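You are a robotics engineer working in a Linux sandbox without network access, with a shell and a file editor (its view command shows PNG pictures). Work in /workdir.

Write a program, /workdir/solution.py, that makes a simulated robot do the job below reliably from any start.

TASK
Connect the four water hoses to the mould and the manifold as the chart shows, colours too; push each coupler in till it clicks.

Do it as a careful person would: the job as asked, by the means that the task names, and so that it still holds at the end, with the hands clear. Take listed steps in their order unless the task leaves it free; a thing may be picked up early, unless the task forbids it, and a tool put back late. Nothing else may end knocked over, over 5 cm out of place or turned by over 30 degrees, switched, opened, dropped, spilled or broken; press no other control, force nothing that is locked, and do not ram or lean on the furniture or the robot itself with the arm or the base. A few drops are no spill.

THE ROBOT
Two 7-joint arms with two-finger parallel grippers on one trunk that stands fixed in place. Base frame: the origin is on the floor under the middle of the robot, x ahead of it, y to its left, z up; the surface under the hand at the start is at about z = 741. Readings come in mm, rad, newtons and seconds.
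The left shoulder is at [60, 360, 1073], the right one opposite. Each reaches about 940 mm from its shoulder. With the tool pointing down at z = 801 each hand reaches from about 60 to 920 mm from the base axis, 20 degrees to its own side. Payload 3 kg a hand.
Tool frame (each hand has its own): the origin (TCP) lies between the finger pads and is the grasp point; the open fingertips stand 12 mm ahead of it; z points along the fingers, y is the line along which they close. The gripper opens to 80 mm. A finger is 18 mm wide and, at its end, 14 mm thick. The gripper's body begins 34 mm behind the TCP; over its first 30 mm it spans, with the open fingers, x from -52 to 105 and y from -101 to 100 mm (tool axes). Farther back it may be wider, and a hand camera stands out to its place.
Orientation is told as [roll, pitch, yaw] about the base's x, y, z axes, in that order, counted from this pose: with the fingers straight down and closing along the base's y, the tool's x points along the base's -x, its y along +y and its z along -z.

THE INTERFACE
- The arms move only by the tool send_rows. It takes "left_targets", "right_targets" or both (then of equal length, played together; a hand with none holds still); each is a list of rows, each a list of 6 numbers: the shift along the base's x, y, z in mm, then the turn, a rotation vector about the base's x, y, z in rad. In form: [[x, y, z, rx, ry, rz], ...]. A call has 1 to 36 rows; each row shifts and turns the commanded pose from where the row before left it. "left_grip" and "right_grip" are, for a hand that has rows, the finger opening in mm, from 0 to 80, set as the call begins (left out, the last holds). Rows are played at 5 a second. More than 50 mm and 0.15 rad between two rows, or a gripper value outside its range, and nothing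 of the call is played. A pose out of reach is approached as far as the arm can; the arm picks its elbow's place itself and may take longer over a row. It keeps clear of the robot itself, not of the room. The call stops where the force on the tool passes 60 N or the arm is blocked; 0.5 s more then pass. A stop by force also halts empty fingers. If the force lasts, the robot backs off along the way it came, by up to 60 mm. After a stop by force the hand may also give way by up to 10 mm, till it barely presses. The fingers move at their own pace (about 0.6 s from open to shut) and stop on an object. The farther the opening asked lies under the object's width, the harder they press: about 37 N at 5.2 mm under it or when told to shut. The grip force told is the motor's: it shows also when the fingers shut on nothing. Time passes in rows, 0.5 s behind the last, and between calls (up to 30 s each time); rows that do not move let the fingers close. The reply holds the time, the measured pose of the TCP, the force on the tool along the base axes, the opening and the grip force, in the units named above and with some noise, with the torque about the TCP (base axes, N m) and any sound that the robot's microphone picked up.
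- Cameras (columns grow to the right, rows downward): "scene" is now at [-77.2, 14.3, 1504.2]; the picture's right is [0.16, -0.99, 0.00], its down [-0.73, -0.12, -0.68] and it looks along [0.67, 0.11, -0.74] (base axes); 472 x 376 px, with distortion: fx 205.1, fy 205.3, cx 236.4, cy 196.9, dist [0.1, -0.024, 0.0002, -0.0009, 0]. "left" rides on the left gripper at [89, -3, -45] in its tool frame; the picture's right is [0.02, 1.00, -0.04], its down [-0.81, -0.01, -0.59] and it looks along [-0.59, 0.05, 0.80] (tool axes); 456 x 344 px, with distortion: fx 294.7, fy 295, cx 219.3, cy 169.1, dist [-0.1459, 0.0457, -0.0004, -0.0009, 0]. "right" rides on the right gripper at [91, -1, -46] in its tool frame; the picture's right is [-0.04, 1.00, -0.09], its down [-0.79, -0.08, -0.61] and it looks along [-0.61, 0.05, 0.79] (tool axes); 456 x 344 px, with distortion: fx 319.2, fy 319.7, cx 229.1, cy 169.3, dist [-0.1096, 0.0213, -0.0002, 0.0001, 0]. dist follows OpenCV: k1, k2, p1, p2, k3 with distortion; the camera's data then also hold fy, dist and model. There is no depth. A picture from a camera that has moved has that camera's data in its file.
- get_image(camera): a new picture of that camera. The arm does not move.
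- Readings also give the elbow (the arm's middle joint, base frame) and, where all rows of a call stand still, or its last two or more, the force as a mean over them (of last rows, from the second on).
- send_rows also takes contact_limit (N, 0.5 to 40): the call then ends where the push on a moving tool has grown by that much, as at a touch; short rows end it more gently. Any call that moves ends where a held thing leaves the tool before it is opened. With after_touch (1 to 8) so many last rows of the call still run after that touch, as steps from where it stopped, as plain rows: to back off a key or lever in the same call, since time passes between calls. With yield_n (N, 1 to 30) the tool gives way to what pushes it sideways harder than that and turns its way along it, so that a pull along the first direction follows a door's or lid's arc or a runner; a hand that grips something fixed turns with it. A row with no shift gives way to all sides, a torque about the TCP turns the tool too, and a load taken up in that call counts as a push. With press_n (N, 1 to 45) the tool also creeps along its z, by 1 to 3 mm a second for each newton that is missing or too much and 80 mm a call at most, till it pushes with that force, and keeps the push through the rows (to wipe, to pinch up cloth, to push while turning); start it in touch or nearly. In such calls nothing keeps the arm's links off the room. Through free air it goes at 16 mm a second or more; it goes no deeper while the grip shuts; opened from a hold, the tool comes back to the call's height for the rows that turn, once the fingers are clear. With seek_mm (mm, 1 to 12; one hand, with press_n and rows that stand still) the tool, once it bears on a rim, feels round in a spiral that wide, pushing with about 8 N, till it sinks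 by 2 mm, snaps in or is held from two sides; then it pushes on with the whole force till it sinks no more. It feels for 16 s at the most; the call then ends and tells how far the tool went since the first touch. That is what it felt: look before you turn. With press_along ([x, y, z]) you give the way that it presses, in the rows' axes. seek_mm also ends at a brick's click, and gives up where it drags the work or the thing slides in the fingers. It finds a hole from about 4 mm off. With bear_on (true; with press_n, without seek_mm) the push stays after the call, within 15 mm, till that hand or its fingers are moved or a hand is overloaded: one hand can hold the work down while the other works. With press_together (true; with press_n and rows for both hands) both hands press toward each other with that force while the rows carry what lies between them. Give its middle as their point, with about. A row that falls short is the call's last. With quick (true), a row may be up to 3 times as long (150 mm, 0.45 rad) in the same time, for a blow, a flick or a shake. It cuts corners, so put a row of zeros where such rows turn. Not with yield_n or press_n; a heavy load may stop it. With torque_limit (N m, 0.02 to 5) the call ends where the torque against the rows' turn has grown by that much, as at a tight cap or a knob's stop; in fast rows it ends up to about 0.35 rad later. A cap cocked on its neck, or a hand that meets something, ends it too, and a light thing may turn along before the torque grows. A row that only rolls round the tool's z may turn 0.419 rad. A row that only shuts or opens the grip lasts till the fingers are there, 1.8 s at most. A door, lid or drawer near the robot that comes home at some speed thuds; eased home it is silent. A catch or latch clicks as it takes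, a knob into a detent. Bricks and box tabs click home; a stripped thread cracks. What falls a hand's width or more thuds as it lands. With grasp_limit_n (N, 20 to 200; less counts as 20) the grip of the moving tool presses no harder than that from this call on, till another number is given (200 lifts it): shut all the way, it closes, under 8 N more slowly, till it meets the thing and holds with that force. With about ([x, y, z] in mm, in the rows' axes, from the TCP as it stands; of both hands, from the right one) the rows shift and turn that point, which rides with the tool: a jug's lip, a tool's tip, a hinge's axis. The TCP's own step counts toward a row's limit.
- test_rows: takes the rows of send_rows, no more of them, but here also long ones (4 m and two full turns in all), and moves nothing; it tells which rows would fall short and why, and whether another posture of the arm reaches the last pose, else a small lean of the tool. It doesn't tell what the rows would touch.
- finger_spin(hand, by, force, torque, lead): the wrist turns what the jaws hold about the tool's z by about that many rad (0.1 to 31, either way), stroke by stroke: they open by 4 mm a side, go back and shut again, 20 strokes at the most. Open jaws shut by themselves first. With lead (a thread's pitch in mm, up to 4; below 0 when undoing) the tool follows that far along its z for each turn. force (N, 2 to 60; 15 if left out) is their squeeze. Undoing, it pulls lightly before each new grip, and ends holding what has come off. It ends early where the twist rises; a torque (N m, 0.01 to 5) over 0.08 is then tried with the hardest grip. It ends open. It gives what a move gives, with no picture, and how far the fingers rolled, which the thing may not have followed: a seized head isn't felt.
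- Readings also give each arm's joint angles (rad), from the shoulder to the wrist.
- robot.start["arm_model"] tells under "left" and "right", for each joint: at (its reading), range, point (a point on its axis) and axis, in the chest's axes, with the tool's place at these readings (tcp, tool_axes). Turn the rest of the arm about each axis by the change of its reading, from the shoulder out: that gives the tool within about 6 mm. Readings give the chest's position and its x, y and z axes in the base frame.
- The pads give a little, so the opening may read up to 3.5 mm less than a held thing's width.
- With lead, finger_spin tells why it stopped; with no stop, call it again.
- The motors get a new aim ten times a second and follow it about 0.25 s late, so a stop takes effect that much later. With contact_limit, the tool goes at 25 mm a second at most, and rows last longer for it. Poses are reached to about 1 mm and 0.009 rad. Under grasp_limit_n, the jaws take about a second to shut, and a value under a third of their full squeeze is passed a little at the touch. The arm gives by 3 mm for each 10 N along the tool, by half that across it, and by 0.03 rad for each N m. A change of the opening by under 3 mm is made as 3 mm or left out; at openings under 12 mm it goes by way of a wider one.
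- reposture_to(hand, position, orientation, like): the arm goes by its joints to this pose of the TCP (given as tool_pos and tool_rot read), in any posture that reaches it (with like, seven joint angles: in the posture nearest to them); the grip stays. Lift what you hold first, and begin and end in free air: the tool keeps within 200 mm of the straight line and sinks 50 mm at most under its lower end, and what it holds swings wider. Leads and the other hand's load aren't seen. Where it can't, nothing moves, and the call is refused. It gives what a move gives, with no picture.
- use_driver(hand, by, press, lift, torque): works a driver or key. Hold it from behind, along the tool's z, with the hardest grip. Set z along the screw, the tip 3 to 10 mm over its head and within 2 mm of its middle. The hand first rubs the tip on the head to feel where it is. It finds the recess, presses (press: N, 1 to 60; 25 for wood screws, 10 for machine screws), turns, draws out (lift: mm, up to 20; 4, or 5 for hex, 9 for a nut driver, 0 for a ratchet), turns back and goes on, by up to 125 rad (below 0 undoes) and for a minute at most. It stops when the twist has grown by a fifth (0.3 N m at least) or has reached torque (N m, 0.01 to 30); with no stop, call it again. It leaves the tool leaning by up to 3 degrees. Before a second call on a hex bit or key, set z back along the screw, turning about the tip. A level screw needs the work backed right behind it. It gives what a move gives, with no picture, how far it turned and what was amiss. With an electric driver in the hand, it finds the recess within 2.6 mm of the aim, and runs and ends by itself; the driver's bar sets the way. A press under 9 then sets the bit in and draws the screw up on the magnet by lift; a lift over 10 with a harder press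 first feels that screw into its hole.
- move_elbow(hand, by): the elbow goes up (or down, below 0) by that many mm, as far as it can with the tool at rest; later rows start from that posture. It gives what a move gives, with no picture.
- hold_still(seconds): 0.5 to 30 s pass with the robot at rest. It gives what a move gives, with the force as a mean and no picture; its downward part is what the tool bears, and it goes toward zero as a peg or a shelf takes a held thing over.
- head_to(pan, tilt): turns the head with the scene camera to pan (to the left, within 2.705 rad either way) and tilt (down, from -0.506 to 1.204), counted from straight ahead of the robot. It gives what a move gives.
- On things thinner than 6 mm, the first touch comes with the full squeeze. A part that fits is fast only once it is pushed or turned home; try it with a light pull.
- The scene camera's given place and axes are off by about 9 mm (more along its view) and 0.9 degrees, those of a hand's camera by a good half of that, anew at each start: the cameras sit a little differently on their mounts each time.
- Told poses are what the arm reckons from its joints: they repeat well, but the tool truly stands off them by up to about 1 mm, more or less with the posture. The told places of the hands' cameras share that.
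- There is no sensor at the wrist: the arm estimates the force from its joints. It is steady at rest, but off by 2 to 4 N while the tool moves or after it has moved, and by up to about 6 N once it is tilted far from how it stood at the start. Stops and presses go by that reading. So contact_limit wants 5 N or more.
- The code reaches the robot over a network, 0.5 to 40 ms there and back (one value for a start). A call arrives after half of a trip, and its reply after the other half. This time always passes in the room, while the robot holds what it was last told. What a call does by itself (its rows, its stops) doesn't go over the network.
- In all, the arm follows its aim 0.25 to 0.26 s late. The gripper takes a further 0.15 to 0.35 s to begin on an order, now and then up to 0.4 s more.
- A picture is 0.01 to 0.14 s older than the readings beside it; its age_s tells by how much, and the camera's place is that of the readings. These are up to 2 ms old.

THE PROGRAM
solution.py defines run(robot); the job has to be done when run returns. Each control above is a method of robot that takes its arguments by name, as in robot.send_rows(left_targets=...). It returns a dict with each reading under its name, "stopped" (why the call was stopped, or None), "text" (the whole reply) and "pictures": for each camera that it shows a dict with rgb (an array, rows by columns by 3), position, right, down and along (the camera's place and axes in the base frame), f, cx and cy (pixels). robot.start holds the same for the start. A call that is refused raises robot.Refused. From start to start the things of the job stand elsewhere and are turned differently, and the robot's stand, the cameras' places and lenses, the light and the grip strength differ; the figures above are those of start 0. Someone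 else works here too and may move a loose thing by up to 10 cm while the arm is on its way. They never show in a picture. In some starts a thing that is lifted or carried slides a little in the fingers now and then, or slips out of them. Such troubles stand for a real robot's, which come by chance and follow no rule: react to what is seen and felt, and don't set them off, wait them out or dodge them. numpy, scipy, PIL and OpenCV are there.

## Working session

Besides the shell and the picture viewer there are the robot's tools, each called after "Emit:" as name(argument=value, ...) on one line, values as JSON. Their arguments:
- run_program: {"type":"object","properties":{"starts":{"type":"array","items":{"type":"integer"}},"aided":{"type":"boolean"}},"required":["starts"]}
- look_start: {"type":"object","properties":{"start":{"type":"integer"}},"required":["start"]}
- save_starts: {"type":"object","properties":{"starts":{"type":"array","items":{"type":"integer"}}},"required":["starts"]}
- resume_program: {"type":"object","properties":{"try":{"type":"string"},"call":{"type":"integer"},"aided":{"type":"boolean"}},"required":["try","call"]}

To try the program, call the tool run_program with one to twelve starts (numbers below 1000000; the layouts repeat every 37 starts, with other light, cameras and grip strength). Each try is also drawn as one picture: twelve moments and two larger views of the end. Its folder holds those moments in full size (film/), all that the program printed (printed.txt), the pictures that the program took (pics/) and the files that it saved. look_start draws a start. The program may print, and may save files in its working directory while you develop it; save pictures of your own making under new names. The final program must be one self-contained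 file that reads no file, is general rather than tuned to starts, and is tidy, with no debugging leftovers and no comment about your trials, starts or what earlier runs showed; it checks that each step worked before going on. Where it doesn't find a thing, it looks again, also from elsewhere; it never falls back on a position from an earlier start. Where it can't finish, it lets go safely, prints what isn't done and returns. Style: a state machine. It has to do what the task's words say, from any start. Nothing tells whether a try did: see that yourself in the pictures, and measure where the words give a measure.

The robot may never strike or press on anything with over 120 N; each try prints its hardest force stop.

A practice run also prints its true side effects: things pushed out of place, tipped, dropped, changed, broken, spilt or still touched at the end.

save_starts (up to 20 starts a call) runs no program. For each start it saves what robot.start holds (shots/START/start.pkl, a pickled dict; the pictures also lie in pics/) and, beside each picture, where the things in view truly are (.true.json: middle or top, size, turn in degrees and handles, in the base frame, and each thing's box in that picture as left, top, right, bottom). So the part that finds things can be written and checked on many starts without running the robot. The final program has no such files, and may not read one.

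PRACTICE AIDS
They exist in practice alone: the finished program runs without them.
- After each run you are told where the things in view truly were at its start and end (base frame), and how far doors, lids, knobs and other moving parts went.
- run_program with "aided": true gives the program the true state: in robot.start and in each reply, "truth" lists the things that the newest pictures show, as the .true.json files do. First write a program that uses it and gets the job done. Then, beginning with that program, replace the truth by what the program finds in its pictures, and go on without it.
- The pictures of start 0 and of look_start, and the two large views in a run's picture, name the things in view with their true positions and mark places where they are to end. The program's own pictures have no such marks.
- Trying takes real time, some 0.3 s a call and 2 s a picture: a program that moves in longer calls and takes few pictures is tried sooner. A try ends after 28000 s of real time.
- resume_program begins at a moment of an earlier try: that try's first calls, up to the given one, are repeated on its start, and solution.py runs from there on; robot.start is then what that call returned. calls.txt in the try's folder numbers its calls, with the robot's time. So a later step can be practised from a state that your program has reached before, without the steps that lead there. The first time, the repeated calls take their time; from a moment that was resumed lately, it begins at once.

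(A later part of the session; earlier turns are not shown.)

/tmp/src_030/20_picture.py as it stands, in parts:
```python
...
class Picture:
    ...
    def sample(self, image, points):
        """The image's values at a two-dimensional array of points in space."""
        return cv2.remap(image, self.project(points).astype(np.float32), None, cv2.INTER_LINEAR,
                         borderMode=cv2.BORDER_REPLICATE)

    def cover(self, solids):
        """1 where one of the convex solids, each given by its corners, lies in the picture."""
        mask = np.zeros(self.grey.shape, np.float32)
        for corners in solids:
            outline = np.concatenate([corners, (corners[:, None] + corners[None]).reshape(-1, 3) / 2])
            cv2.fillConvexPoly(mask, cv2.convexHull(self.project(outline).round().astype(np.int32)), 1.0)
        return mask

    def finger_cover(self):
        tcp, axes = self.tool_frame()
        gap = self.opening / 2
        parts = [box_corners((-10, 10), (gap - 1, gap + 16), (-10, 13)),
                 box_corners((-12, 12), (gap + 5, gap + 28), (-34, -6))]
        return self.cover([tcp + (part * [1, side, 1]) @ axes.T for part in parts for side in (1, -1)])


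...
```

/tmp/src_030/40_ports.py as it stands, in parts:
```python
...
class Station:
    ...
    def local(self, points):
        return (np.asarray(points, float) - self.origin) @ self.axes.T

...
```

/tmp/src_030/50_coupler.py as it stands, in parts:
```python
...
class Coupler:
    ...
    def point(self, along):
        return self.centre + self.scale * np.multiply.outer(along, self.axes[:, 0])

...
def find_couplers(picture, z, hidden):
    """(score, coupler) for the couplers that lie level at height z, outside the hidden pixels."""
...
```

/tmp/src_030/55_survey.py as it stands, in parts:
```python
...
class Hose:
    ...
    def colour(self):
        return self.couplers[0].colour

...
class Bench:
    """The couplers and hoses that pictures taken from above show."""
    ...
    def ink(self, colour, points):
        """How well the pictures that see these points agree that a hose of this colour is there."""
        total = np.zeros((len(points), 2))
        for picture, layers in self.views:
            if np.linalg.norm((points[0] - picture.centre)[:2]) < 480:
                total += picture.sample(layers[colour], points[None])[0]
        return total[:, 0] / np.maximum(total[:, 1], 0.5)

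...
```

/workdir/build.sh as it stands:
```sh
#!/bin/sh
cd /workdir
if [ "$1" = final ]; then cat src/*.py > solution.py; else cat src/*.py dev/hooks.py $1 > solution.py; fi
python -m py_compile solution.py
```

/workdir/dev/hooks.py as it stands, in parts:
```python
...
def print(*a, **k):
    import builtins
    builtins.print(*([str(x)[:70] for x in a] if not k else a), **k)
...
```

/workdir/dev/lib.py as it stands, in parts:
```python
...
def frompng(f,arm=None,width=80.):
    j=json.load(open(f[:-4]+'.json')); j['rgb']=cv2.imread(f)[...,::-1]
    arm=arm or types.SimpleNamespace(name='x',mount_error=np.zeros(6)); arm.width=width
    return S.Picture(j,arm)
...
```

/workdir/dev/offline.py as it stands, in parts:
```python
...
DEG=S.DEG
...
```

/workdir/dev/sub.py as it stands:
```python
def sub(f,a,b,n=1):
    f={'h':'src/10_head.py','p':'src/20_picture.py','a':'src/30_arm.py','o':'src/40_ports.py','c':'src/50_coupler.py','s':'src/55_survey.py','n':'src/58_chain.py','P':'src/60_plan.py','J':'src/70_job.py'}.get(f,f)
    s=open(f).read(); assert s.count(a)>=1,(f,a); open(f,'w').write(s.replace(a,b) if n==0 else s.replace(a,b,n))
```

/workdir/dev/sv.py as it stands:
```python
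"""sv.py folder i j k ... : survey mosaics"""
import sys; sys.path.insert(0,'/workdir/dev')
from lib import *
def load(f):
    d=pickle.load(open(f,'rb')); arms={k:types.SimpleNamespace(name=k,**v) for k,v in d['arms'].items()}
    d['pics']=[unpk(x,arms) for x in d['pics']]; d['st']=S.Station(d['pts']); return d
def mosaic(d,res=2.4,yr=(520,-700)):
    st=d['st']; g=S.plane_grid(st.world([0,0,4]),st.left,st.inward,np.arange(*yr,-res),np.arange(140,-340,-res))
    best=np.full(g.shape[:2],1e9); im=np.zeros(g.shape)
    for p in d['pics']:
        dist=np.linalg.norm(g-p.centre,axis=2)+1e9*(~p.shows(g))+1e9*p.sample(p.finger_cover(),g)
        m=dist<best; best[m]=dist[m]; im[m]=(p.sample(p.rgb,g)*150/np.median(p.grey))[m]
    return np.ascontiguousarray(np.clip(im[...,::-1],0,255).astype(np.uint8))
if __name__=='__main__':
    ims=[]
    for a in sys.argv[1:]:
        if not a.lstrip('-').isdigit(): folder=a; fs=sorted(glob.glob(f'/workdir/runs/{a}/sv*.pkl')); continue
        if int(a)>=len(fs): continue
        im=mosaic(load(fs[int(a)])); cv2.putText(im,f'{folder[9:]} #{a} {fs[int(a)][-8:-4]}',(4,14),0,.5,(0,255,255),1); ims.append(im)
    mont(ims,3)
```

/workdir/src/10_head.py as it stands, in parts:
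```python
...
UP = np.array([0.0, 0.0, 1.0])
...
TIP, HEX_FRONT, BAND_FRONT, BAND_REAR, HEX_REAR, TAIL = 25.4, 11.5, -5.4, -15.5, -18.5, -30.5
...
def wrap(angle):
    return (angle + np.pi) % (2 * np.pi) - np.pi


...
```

View /workdir/v/m.png

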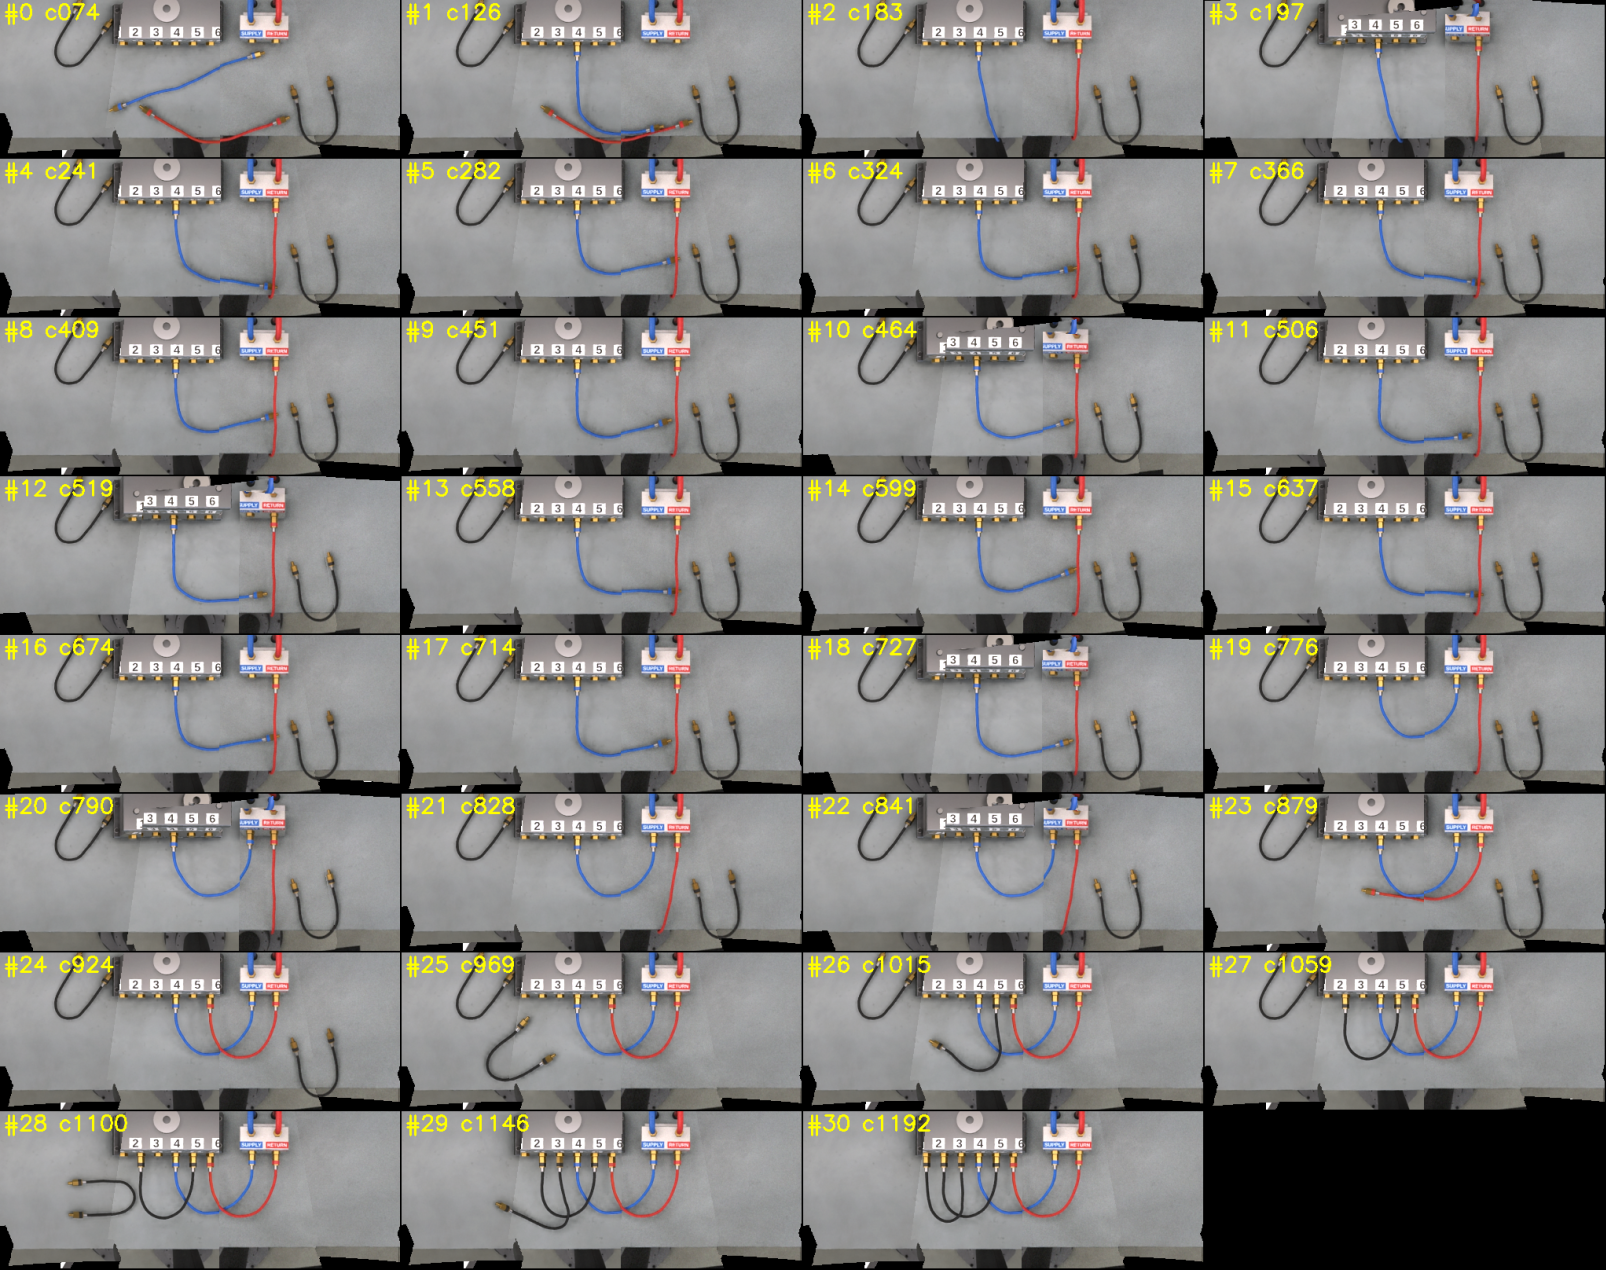

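```bash
cd /workdir && cat dev/hs.py | grep -n "def load" -A6; cat > /tmp/mk31.py <<'EOF'
import glob,json,sys
sys.path.insert(0,'/workdir/dev')
from offline import *
fs=sorted(glob.glob('/workdir/runs/030_start31/pics/*.png'),key=lambda f:int(f.split('/')[-1].split('_')[0]))
d=pickle.load(open(sorted(glob.glob('/workdir/runs/032_start31/sv*.pkl'))[0],'rb'))
sv=[f for f in fs[20:] if json.load(open(f[:-4]+'.json'))['position'][2]>1130]
for k in range(24):
    ps=[]
    for f in sv[4*k:4*k+4]:
        n='right' if 'right' in f else 'left'
        p=frompng(f,types.SimpleNamespace(name=n,**d['arms'][n]))
        ps.append(dict(p.__dict__, arm=n, maps=None, grey=None, rgb=np.clip(p.rgb.round(), 1, 255).astype(np.uint8)))
    seated={}
    if k>=1: seated[3]='blue'
    if k>=2: seated[7]='red'
    if k>=19: seated[6]='blue'
    pickle.dump(dict(d,pics=ps,seated=seated,failures=[]),open(f'/workdir/runs/030_start31/sv{k:04d}.pkl','wb'))
EOF
python /tmp/mk31.py; python dev/why.py 030_start31 1 5 6 9 11 17 032_start31 4 7 | cut -c1-170
```

```text
== 030_start31 1 {3: 'blue'}
blue 3 len 391 holds [] [7, 8, 9, 10, 11, 12]
  plug 0
  relay 386
    raw 3.8 L blue n7 port None lean 0 open 29 -225,-53@40 -225,-53@40 -187,-80@82 -149,-107@110 True
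    ok  3.8 L blue n7 port None lean 0 open 29 -225,-53@40 -225,-53@40 -187,-80@82 -149,-107@110 ease 0.42
    ok  4.3 R blue n7 port None lean 0 open 29 -225,-53@-140 -225,-53@-140 -180,-32@-98 -136,-10@-76 ease 0.44
    ok  4.4 L blue n7 port None lean 0 open 29 -225,-53@220 -225,-53@220 -182,-31@261 -140,-9@281 ease 0.34
  chosen 0 2.5 L red n14 port 7 lean 25 open 29 -243,-348@-68 -241,-352@-68 -130,-323@0 -130,-323@0
== 030_start31 5 {3: 'blue', 7: 'red'}
blue 3 len 393 holds [] [2, 3, 4, 5, 6, 7, 8, 9, 10, 11, 12]
  plug 0
  relay 365
    raw 1.1 L blue n2 port None lean 0 open 29 -189,-253@105 -189,-253@105 -192,-236@113 -196,-219@116 True
    ok  1.1 L blue n2 port None lean 0 open 29 -189,-253@105 -189,-253@105 -192,-236@113 -196,-219@116 ease 0.51
    ok  1.2 L blue n2 port None lean 0 open 29 -189,-253@105 -189,-253@105 -187,-226@116 -185,-200@123 ease 0.51
    ok  1.3 R blue n2 port None lean 0 open 29 -189,-253@-255 -189,-253@-255 -199,-237@-248 -208,-222@-247 ease 0.32
  chosen 0 1.1 L blue n2 port None lean 0 open 29 -189,-253@105 -229,-253@105 -191,-231@112 -153,-208@132
== 030_start31 6 {3: 'blue', 7: 'red'}
red 7 len 378 holds [] [2, 5, 6, 10, 11, 12]
  plug 0
  relay 304
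    raw 6.2 R red n2 port None lean 0 open 29 -152,-355@83 -152,-355@83 -144,-202@-38 -137,-49@-144 True
    ok  6.2 R red n2 port None lean 0 open 29 -152,-355@83 -152,-355@83 -144,-202@-38 -137,-49@-144 ease 0.21
    ok  11.4 R red n2 port None lean 0 open 29 -152,-355@83 -153,-355@83 -178,-223@-32 -203,-91@-120 ease 0.22
    ok  11.6 L red n2 port None lean 0 open 29 -152,-355@263 -152,-355@263 -191,-240@154 -230,-126@77 ease 0.15
  chosen 2 3.4 R blue n2 port None lean 0 open 29 -214,-239@-82 -214,-239@-82 -275,-225@-97 -173,-211@-57
== 030_start31 9 {3: 'blue', 7: 'red'}
blue 3 len 392 holds [('l', 0), ('r', 0)] [0, 2, 3, 4, 5, 6, 7, 8, 9, 10, 11, 12]
  plug 210
    raw 0.3 R blue n0 port 6 lean 25 open 29 -183,-289@-68 -183,-289@-68 -130,-257@0 -130,-257@0 True
    ok  0.3 R blue n0 port 6 lean 25 open 29 -185,-285@-68 -183,-289@-68 -130,-257@0 -130,-257@0 ease 0.32
    ok  0.3 R blue n0 port 6 lean 25 open 29 -185,-285@-68 -183,-289@-68 -130,-257@-34 -130,-257@0 ease 0.32
    ok  0.3 R blue n0 port 6 lean 25 open 29 -185,-285@-68 -183,-289@-68 -190,-257@-34 -130,-257@0 ease 0.27
  relay 369
    raw 0.6 L blue n0 port None lean 25 open 29 -183,-289@112 -183,-289@112 -164,-280@122 -145,-272@129 True
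    ok  0.6 L blue n0 port None lean 25 open 29 -185,-285@112 -183,-289@112 -164,-280@122 -145,-272@129 ease 0.45
    ok  0.6 R blue n0 port None lean 25 open 29 -185,-285@-68 -183,-289@-68 -191,-276@-66 -144,-263@-50 ease 0.32
    ok  0.7 R blue n0 port None lean 25 open 29 -185,-285@-248 -183,-289@-248 -161,-273@-235 -139,-257@-225 ease 0.27
  chosen 0 0.3 R blue n0 port 6 lean 25 open 29 -185,-285@-68 -183,-289@-68 -130,-257@0 -130,-257@0
== 030_start31 11 {3: 'blue', 7: 'red'}
blue 3 len 392 holds [('l', 0), ('r', 0)] [0, 2, 3, 4, 5, 6, 7, 8, 9, 10, 11, 12]
  plug 105
    raw 0.3 R blue n0 port 6 lean 25 open 29 -225,-279@-83 -225,-279@-83 -130,-257@-0 -130,-257@-0 True
    ok  0.3 R blue n0 port 6 lean 25 open 29 -225,-275@-83 -225,-279@-83 -130,-257@-0 -130,-257@-0 ease 0.25
    ok  0.3 R blue n0 port 6 lean 25 open 29 -225,-275@-83 -225,-279@-83 -190,-257@-42 -130,-257@-0 ease 0.25
    ok  0.3 R blue n0 port 6 lean 25 open 29 -225,-275@-83 -225,-279@-83 -190,-257@-42 -130,-257@-0 ease 0.25
  relay 367
    raw 0.7 R blue n0 port None lean 25 open 29 -225,-279@-83 -225,-279@-83 -191,-268@-61 -144,-257@-47 True
    ok  0.7 R blue n0 port None lean 25 open 29 -225,-275@-83 -225,-279@-83 -191,-268@-61 -144,-257@-47 ease 0.26
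    ok  1.0 R blue n0 port None lean 25 open 29 -225,-275@-83 -235,-279@-83 -201,-267@-64 -167,-255@-52 ease 0.24
    ok  1.0 L blue n0 port None lean 25 open 29 -225,-275@97 -225,-279@97 -196,-268@117 -166,-257@128 ease 0.49
  chosen 0 0.3 R blue n0 port 6 lean 25 open 29 -225,-275@-83 -225,-279@-83 -130,-257@-0 -130,-257@-0
== 030_start31 17 {3: 'blue', 7: 'red'}
blue 3 len 393 holds [('l', 0), ('r', 0)] [0, 2, 3, 4, 5, 6, 7, 8, 9, 10, 11, 12]
  plug 105
    raw 0.3 R blue n0 port 6 lean 25 open 29 -191,-287@-76 -191,-287@-76 -130,-257@-0 -130,-257@-0 True
    ok  0.3 R blue n0 port 6 lean 25 open 29 -192,-283@-76 -191,-287@-76 -130,-257@-0 -130,-257@-0 ease 0.32
    ok  0.3 R blue n0 port 6 lean 25 open 29 -192,-283@-76 -191,-287@-76 -130,-257@-38 -130,-257@-0 ease 0.33
    ok  0.3 R blue n0 port 6 lean 25 open 29 -192,-283@-76 -191,-287@-76 -190,-257@-38 -130,-257@-0 ease 0.28
  relay 360
    raw 0.6 L blue n0 port None lean 25 open 29 -191,-287@104 -191,-287@104 -168,-279@121 -145,-271@129 True
    ok  0.6 L blue n0 port None lean 25 open 29 -192,-283@104 -191,-287@104 -168,-279@121 -145,-271@129 ease 0.46
    ok  0.6 R blue n0 port None lean 25 open 29 -192,-283@-76 -191,-287@-76 -191,-274@-65 -144,-262@-49 ease 0.32
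    ok  0.7 R blue n0 port None lean 25 open 29 -192,-283@-256 -191,-287@-256 -165,-271@-235 -139,-256@-225 ease 0.22
  chosen 0 0.3 R blue n0 port 6 lean 25 open 29 -192,-283@-76 -191,-287@-76 -130,-257@-0 -130,-257@-0
== 032_start31 4 {3: 'blue', 6: 'blue', 5: 'red'}
red 5 len 389 holds [] [2, 3, 4, 5, 6, 7, 8, 10, 11, 12]
  plug 0
  relay 389
    raw 9.0 R red n6 port None lean 0 open 29 -263,-115@-182 -235,-115@-182 -189,-130@-105 -142,-145@-71 True
    ok  9.0 R red n6 port None lean 0 open 29 -263,-115@-182 -235,-115@-182 -189,-130@-105 -142,-145@-71 ease 0.35
    ok  10.4 L red n6 port None lean 0 open 29 -263,-115@-2 -235,-115@-2 -192,-151@76 -149,-187@107 ease 0.39
    ok  11.1 R red n6 port None lean 0 open 29 -263,-115@-182 -235,-115@-182 -211,-65@-139 -188,-14@-152 ease 0.35
  chosen 0 7.3 L black n7 port None lean 0 open 29 -50,324@233 -130,324@233 -145,80@210 -145,80@210 -145,80@210 -207,187@210 -233,233@210
== 032_start31 7 {3: 'blue', 6: 'blue', 5: 'red'}
red 5 len 388 holds [] [2, 3, 4, 5, 6, 7, 8, 10, 11, 12]
  plug 0
  relay 389
    raw 9.0 R red n6 port None lean 0 open 29 -264,-114@-184 -235,-114@-184 -189,-129@-105 -142,-144@-71 True
    ok  9.0 R red n6 port None lean 0 open 29 -264,-114@-184 -235,-114@-184 -189,-129@-105 -142,-144@-71 ease 0.35
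    ok  10.3 L red n6 port None lean 0 open 29 -264,-114@-4 -235,-114@-4 -192,-150@76 -149,-186@108 ease 0.39
    ok  11.2 R red n6 port None lean 0 open 29 -264,-114@-184 -235,-114@-184 -211,-64@-139 -188,-14@-152 ease 0.35
  chosen 0 6.5 L black n0 port 4 lean 25 open 29 -190,65@-61 -188,62@-61 -190,28@0 -130,-72@0
```

View /workdir/v/m.png

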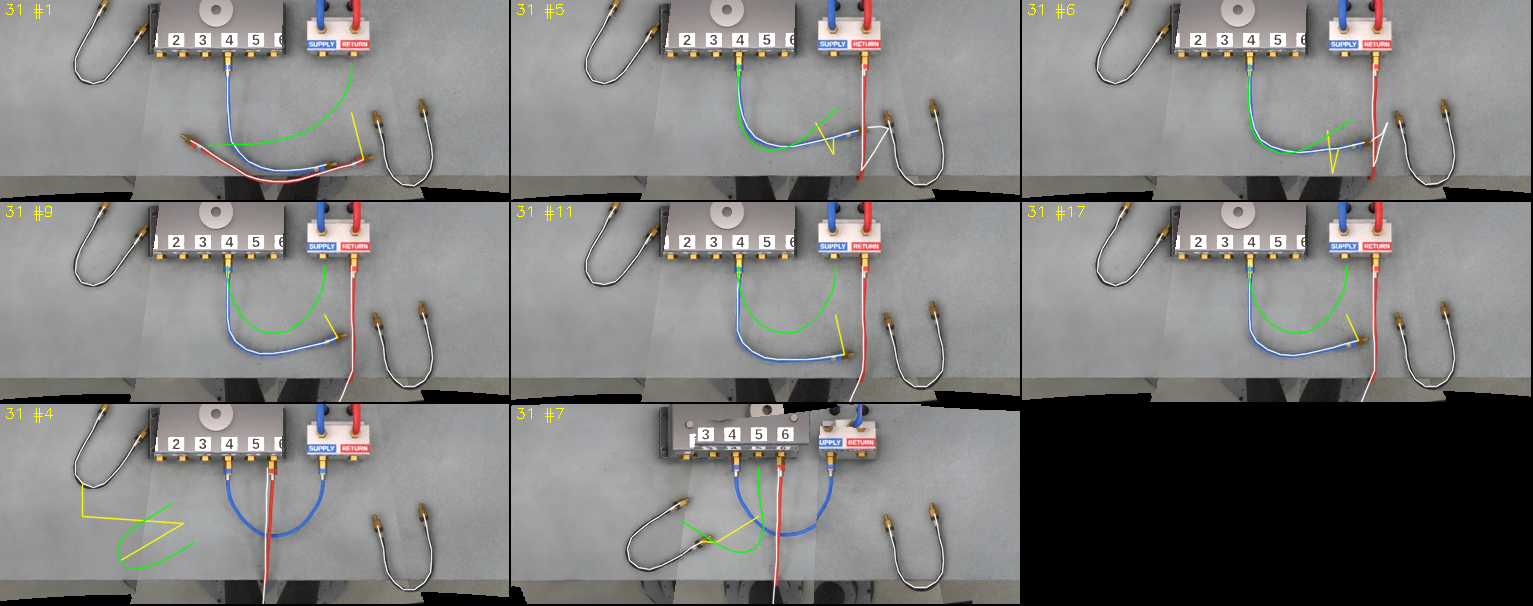

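```bash
cd /workdir && sed -n '/^def find_couplers/,/^def fit/p' src/50_coupler.py; grep -n "def load" -A6 dev/*.py; ls runs/0[23]*/sv*.pkl | wc -l; nproc
```

```text
def find_couplers(picture, z, hidden):
    """(score, coupler) for the couplers that lie level at height z, outside the hidden pixels."""
    brass = picture.maps["brass"] * (1 - hidden)
    stride = max(1, round(1.6 * picture.focal[0] / (picture.centre[2] - z)))
    pixels = np.argwhere(brass[::stride, ::stride] > 0.6)[:, ::-1] * stride
    if len(pixels) == 0:
        return []
    centres = picture.on_level(pixels[::len(pixels) // 4000 + 1], z)
    headings = np.arange(48) * np.pi / 24

    def share(image, alongs, acrosses):
        offsets = box_corners(alongs, acrosses, [0])
        turned = np.concatenate([Rotation.from_euler("z", heading).apply(offsets) for heading in headings])
        return picture.sample(image, centres[:, None] + turned).reshape(len(centres), len(headings), -1).mean(2)

    shape = (0.3 * share(brass, (-3, 3, 9), (-6, 0, 6)) + 0.3 * share(brass, (14, 18, 22), (-2, 2))
             - 0.25 * share(brass, (15.5, 22), (-8.5, 8.5)) - 0.15 * share(brass, (-2, 7), (-13, 13))
             - 0.2 * share(brass, (-11, 30), (-2, 2)))
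    scores = np.array([shape + 0.3 * share(picture.maps[colour], (-13, -9), (-5, 0, 5))
                       + 0.1 * share(picture.maps[colour], (-35, -40, -45), [0]) for colour in COLOURS])
    found = []
    for place in np.argsort(-scores.max((0, 2))):
        colour, heading = np.unravel_index(scores[:, place].argmax(), (len(COLOURS), len(headings)))
        score = scores[colour, place, heading]
        if score > 0.55 and all(np.linalg.norm(centres[place] - other.centre) > 15 for _, other in found):
            found.append((score, Coupler(COLOURS[colour], centres[place], headings[heading])))
    return found


dev/lib.py:2:def loadsrc():
dev/lib.py-3-    m=types.ModuleType('sol'); sys.modules['sol']=m
dev/lib.py-4-    for f in sorted(glob.glob('/workdir/src/*.py')): exec(compile(open(f).read(),f,'exec'),m.__dict__)
dev/lib.py-5-    return m
dev/lib.py-6-S=loadsrc()
dev/lib.py-7-def unpk(d,arms):
dev/lib.py-8-    p=S.Picture.__new__(S.Picture); p.__dict__.update(d); p.arm=arms[d['arm']]
--
dev/sv.py:4:def load(f):
dev/sv.py-5-    d=pickle.load(open(f,'rb')); arms={k:types.SimpleNamespace(name=k,**v) for k,v in d['arms'].items()}
dev/sv.py-6-    d['pics']=[unpk(x,arms) for x in d['pics']]; d['st']=S.Station(d['pts']); return d
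dev/sv.py-7-def mosaic(d,res=2.4,yr=(520,-700)):
dev/sv.py-8-    st=d['st']; g=S.plane_grid(st.world([0,0,4]),st.left,st.inward,np.arange(*yr,-res),np.arange(140,-340,-res))
dev/sv.py-9-    best=np.full(g.shape[:2],1e9); im=np.zeros(g.shape)
dev/sv.py-10-    for p in d['pics']:
740
2
```

```bash
cd /workdir && cat > /tmp/det.py <<'EOF'
import sys; sys.path.insert(0,'/workdir/dev')
from offline import *
def dets(d):
    st=d['st']; out=[]
    for p in d['pics']:
        hidden=np.maximum(st.cover(p,d['seated']),cv2.dilate(p.finger_cover(),np.ones((15,15))))
        for sc,c in S.find_couplers(p,st.bench_z+S.HEX_FLAT,hidden):
            tail=p.sample(p.maps[c.colour],(c.point(np.arange(-36,-70,-4.))-3*S.UP)[None]).mean()
            out.append((sc,np.linalg.norm((c.centre-p.centre)[:2])/1500,c,tail))
    return out
if __name__=='__main__':
  for k in range(4,19):
    d=load(f'/workdir/runs/030_start31/sv{k:04d}.pkl'); st=d['st']
    print(k,' | '.join(f"{c.colour[:3]} {st.local(c.centre)[:2].round()} h{S.wrap(c.heading-st.heading)/DEG:.0f} {sc:.2f}-{pen:.2f} t{t:.1f}" for sc,pen,c,t in dets(d) if c.colour!='black'))
EOF
python /tmp/det.py
```

```text
4 red [-263. -322.] h22 0.65-0.26 t0.0 | blu [-254. -310.] h-98 0.77-0.14 t1.0
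5 blu [-172. -314.] h-76 0.77-0.09 t1.0 | blu [-172. -316.] h-76 0.88-0.23 t1.0 | red [-165. -335.] h97 0.66-0.24 t0.0
6 blu [-202. -300.] h-76 0.97-0.10 t1.0 | red [-195. -317.] h119 0.68-0.10 t0.0 | blu [-201. -302.] h-76 0.87-0.23 t1.0
7 blu [-242. -318.] h-98 0.74-0.13 t1.0 | red [-252. -329.] h22 0.63-0.26 t0.0
8 blu [-163. -315.] h-76 0.87-0.22 t0.9 | red [-161. -335.] h89 0.67-0.24 t0.0 | blu [-164. -313.] h-76 0.76-0.08 t1.0
9 blu [-183. -289.] h-68 0.98-0.09 t0.9 | blu [-181. -290.] h-76 0.90-0.21 t0.4
10 blu [-183. -291.] h-68 0.90-0.16 t0.8 | red [-183. -292.] h97 0.67-0.22 t0.0 | blu [-183. -287.] h-76 0.98-0.06 t0.9 | red [-179. -310.] h112 0.57-0.05 t0.0
11 blu [-225. -279.] h-83 0.99-0.12 t1.0 | blu [-225. -281.] h-83 0.88-0.22 t1.0
12 blu [-225. -280.] h-83 0.91-0.16 t1.0 | blu [-226. -272.] h-83 0.91-0.24 t1.0 | red [-225. -292.] h97 0.76-0.23 t0.0 | blu [-225. -278.] h-83 0.99-0.09 t1.0
13 blu [-213. -320.] h-91 0.82-0.24 t0.9 | red [-217. -335.] h67 0.69-0.25 t0.0 | blu [-214. -317.] h-91 0.80-0.12 t1.0
14 blu [-152. -301.] h-68 0.89-0.07 t1.0 | red [-144. -315.] h112 0.61-0.07 t0.0 | blu [-156. -298.] h-68 0.74-0.19 t1.0 | blu [-152. -305.] h-68 0.86-0.21 t1.0
15 blu [-225. -315.] h-91 0.76-0.12 t1.0 | blu [-225. -318.] h-91 0.83-0.24 t1.0 | red [-229. -334.] h59 0.71-0.25 t0.0
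16 blu [-177. -317.] h-76 0.80-0.09 t1.0 | blu [-177. -321.] h-76 0.86-0.23 t0.9 | red [-175. -338.] h74 0.68-0.24 t0.0
17 blu [-190. -290.] h-76 0.88-0.22 t0.8 | blu [-191. -287.] h-76 0.99-0.10 t0.9
18 blu [-191. -285.] h-76 0.99-0.07 t1.0 | blu [-194. -279.] h-68 0.75-0.23 t0.4 | red [-189. -294.] h112 0.71-0.22 t0.0 | blu [-191. -288.] h-76 0.89-0.16 t1.0
```

```bash
cd /workdir && cat > /tmp/e.py <<'EOF'
import sys; sys.path.insert(0,'dev')
from sub import sub
sub('s', """    @staticmethod
    def _same(one, other):
        alike = one.colour == other.colour and abs(wrap(one.heading - other.heading)) < 20 * DEG
        return np.linalg.norm(one.centre - other.centre) < (17 if alike else 14)
""", '''    def _same(self, one, other):
        """Whether one is the other seen again; with no hose at its tail, it may be the other's tip beside a hose."""
        alike = one.colour == other.colour and abs(wrap(one.heading - other.heading)) < 20 * DEG
        is_bare = self.ink(one.colour, one.point(TAIL - np.arange(6, 40, 4)) - 3 * UP).mean() < 0.15
        return np.linalg.norm(one.centre - other.centre) < (30 if is_bare else 17 if alike else 14)
''')
EOF
python /tmp/e.py; awk 'length>120' src/*.py; cat > /tmp/cmp.py <<'EOF'
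import sys; sys.path.insert(0,'/workdir/dev')
from offline import *
from multiprocessing import Pool
fc=S.find_couplers; new=S.Bench._same
def old(s,one,other):
    alike = one.colour == other.colour and abs(S.wrap(one.heading - other.heading)) < 20 * DEG
    return np.linalg.norm(one.centre - other.centre) < (17 if alike else 14)
def one(f):
    try: d=load(f)
    except Exception as e: return None
    st=d['st']; cache={}
    def g(p,z,h):
        if id(p) not in cache: cache[id(p)]=fc(p,z,h)
        return cache[id(p)]
    S.find_couplers=g; r=[]
    for m in (old,new):
        S.Bench._same=m; B=S.Bench(d['pics'],st,d['seated']); r.append(B.couplers)
    n=lambda c:f"{c.colour[:3]}{st.local(c.centre)[:2].round()}"
    a,b=({n(c) for c in x} for x in r)
    bare=[n(c) for c in r[1] if B.ink(c.colour,c.point(S.TAIL-np.arange(6,40,4))-3*S.UP).mean()<.15]
    if a!=b or bare: return f"{f[14:]} n{len(b)+len(d['seated'])} -{a-b or ''} +{b-a or ''} bare {bare or ''}"
if __name__=='__main__':
    fs=sorted(glob.glob('/workdir/runs/02[1-4]*/sv*.pkl')+glob.glob('/workdir/runs/03*/sv*.pkl')); print(len(fs))
    with Pool(2) as p:
        for r in p.imap(one,fs):
            if r: print(r,flush=True)
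EOF
OMP_NUM_THREADS=1 timeout 570 python /tmp/cmp.py
```

```text
598
023_start42/sv0111.pkl n8 - + bare ['red[-188. -256.]']
024_start45/sv0348.pkl n8 - + bare ['bla[-160. -397.]']
030_start31/sv0004.pkl n7 -{'red[-263. -322.]'} + bare 
030_start31/sv0005.pkl n7 -{'red[-165. -335.]'} + bare 
030_start31/sv0006.pkl n7 -{'red[-195. -317.]'} + bare 
030_start31/sv0007.pkl n7 -{'red[-252. -329.]'} + bare 
030_start31/sv0008.pkl n7 -{'red[-161. -335.]'} + bare 
030_start31/sv0010.pkl n7 -{'red[-179. -310.]'} + bare 
030_start31/sv0012.pkl n7 -{'red[-225. -292.]'} + bare 
030_start31/sv0013.pkl n7 -{'red[-217. -335.]'} + bare 
030_start31/sv0014.pkl n7 -{'red[-144. -315.]'} + bare 
030_start31/sv0015.pkl n7 -{'red[-229. -334.]'} + bare 
030_start31/sv0016.pkl n7 -{'red[-175. -338.]'} + bare 
030_start31/sv0019.pkl n7 -{'red[-136. -378.]'} + bare 
```

```bash
cd /workdir && ./build.sh final && cp solution.py /tmp/sol_033_final.py && cp -r src /tmp/src_033; sed -n 1,22p solution.py
```

```text
"""Connect the four water hoses to the mould and the manifold as the chart shows.

The robot finds the ports, calibrates both hand cameras on their holes and reads the chart.  Then it surveys the
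bench before each move.  It plugs in a coupler that it can take, or else first lays a hose so that it can.

The states of the machine, which is the class Job at the end of this file:

    find_mould -> study_chart -> find_manifold -> survey
    survey     -> choose | finish
    survey     -> grip_in_port -> try_pull -> push_in | release, if a coupler may be loose in its port
    choose     -> rake -> lay_down, if a hose lies too near the ports to be gripped
    choose     -> take_coupler | take_hose -> carry
    carry      -> lay_down -> survey
    carry      -> line_up -> push_in -> (push_home -> (push_at_collar)) -> release -> survey
    any state  -> recover -> survey, if its step did not work

Lengths are in mm and angles in rad, in the base frame unless said otherwise.  A depth is counted from the ports
toward the robot.
"""
import itertools
import re
from contextlib import suppress
```

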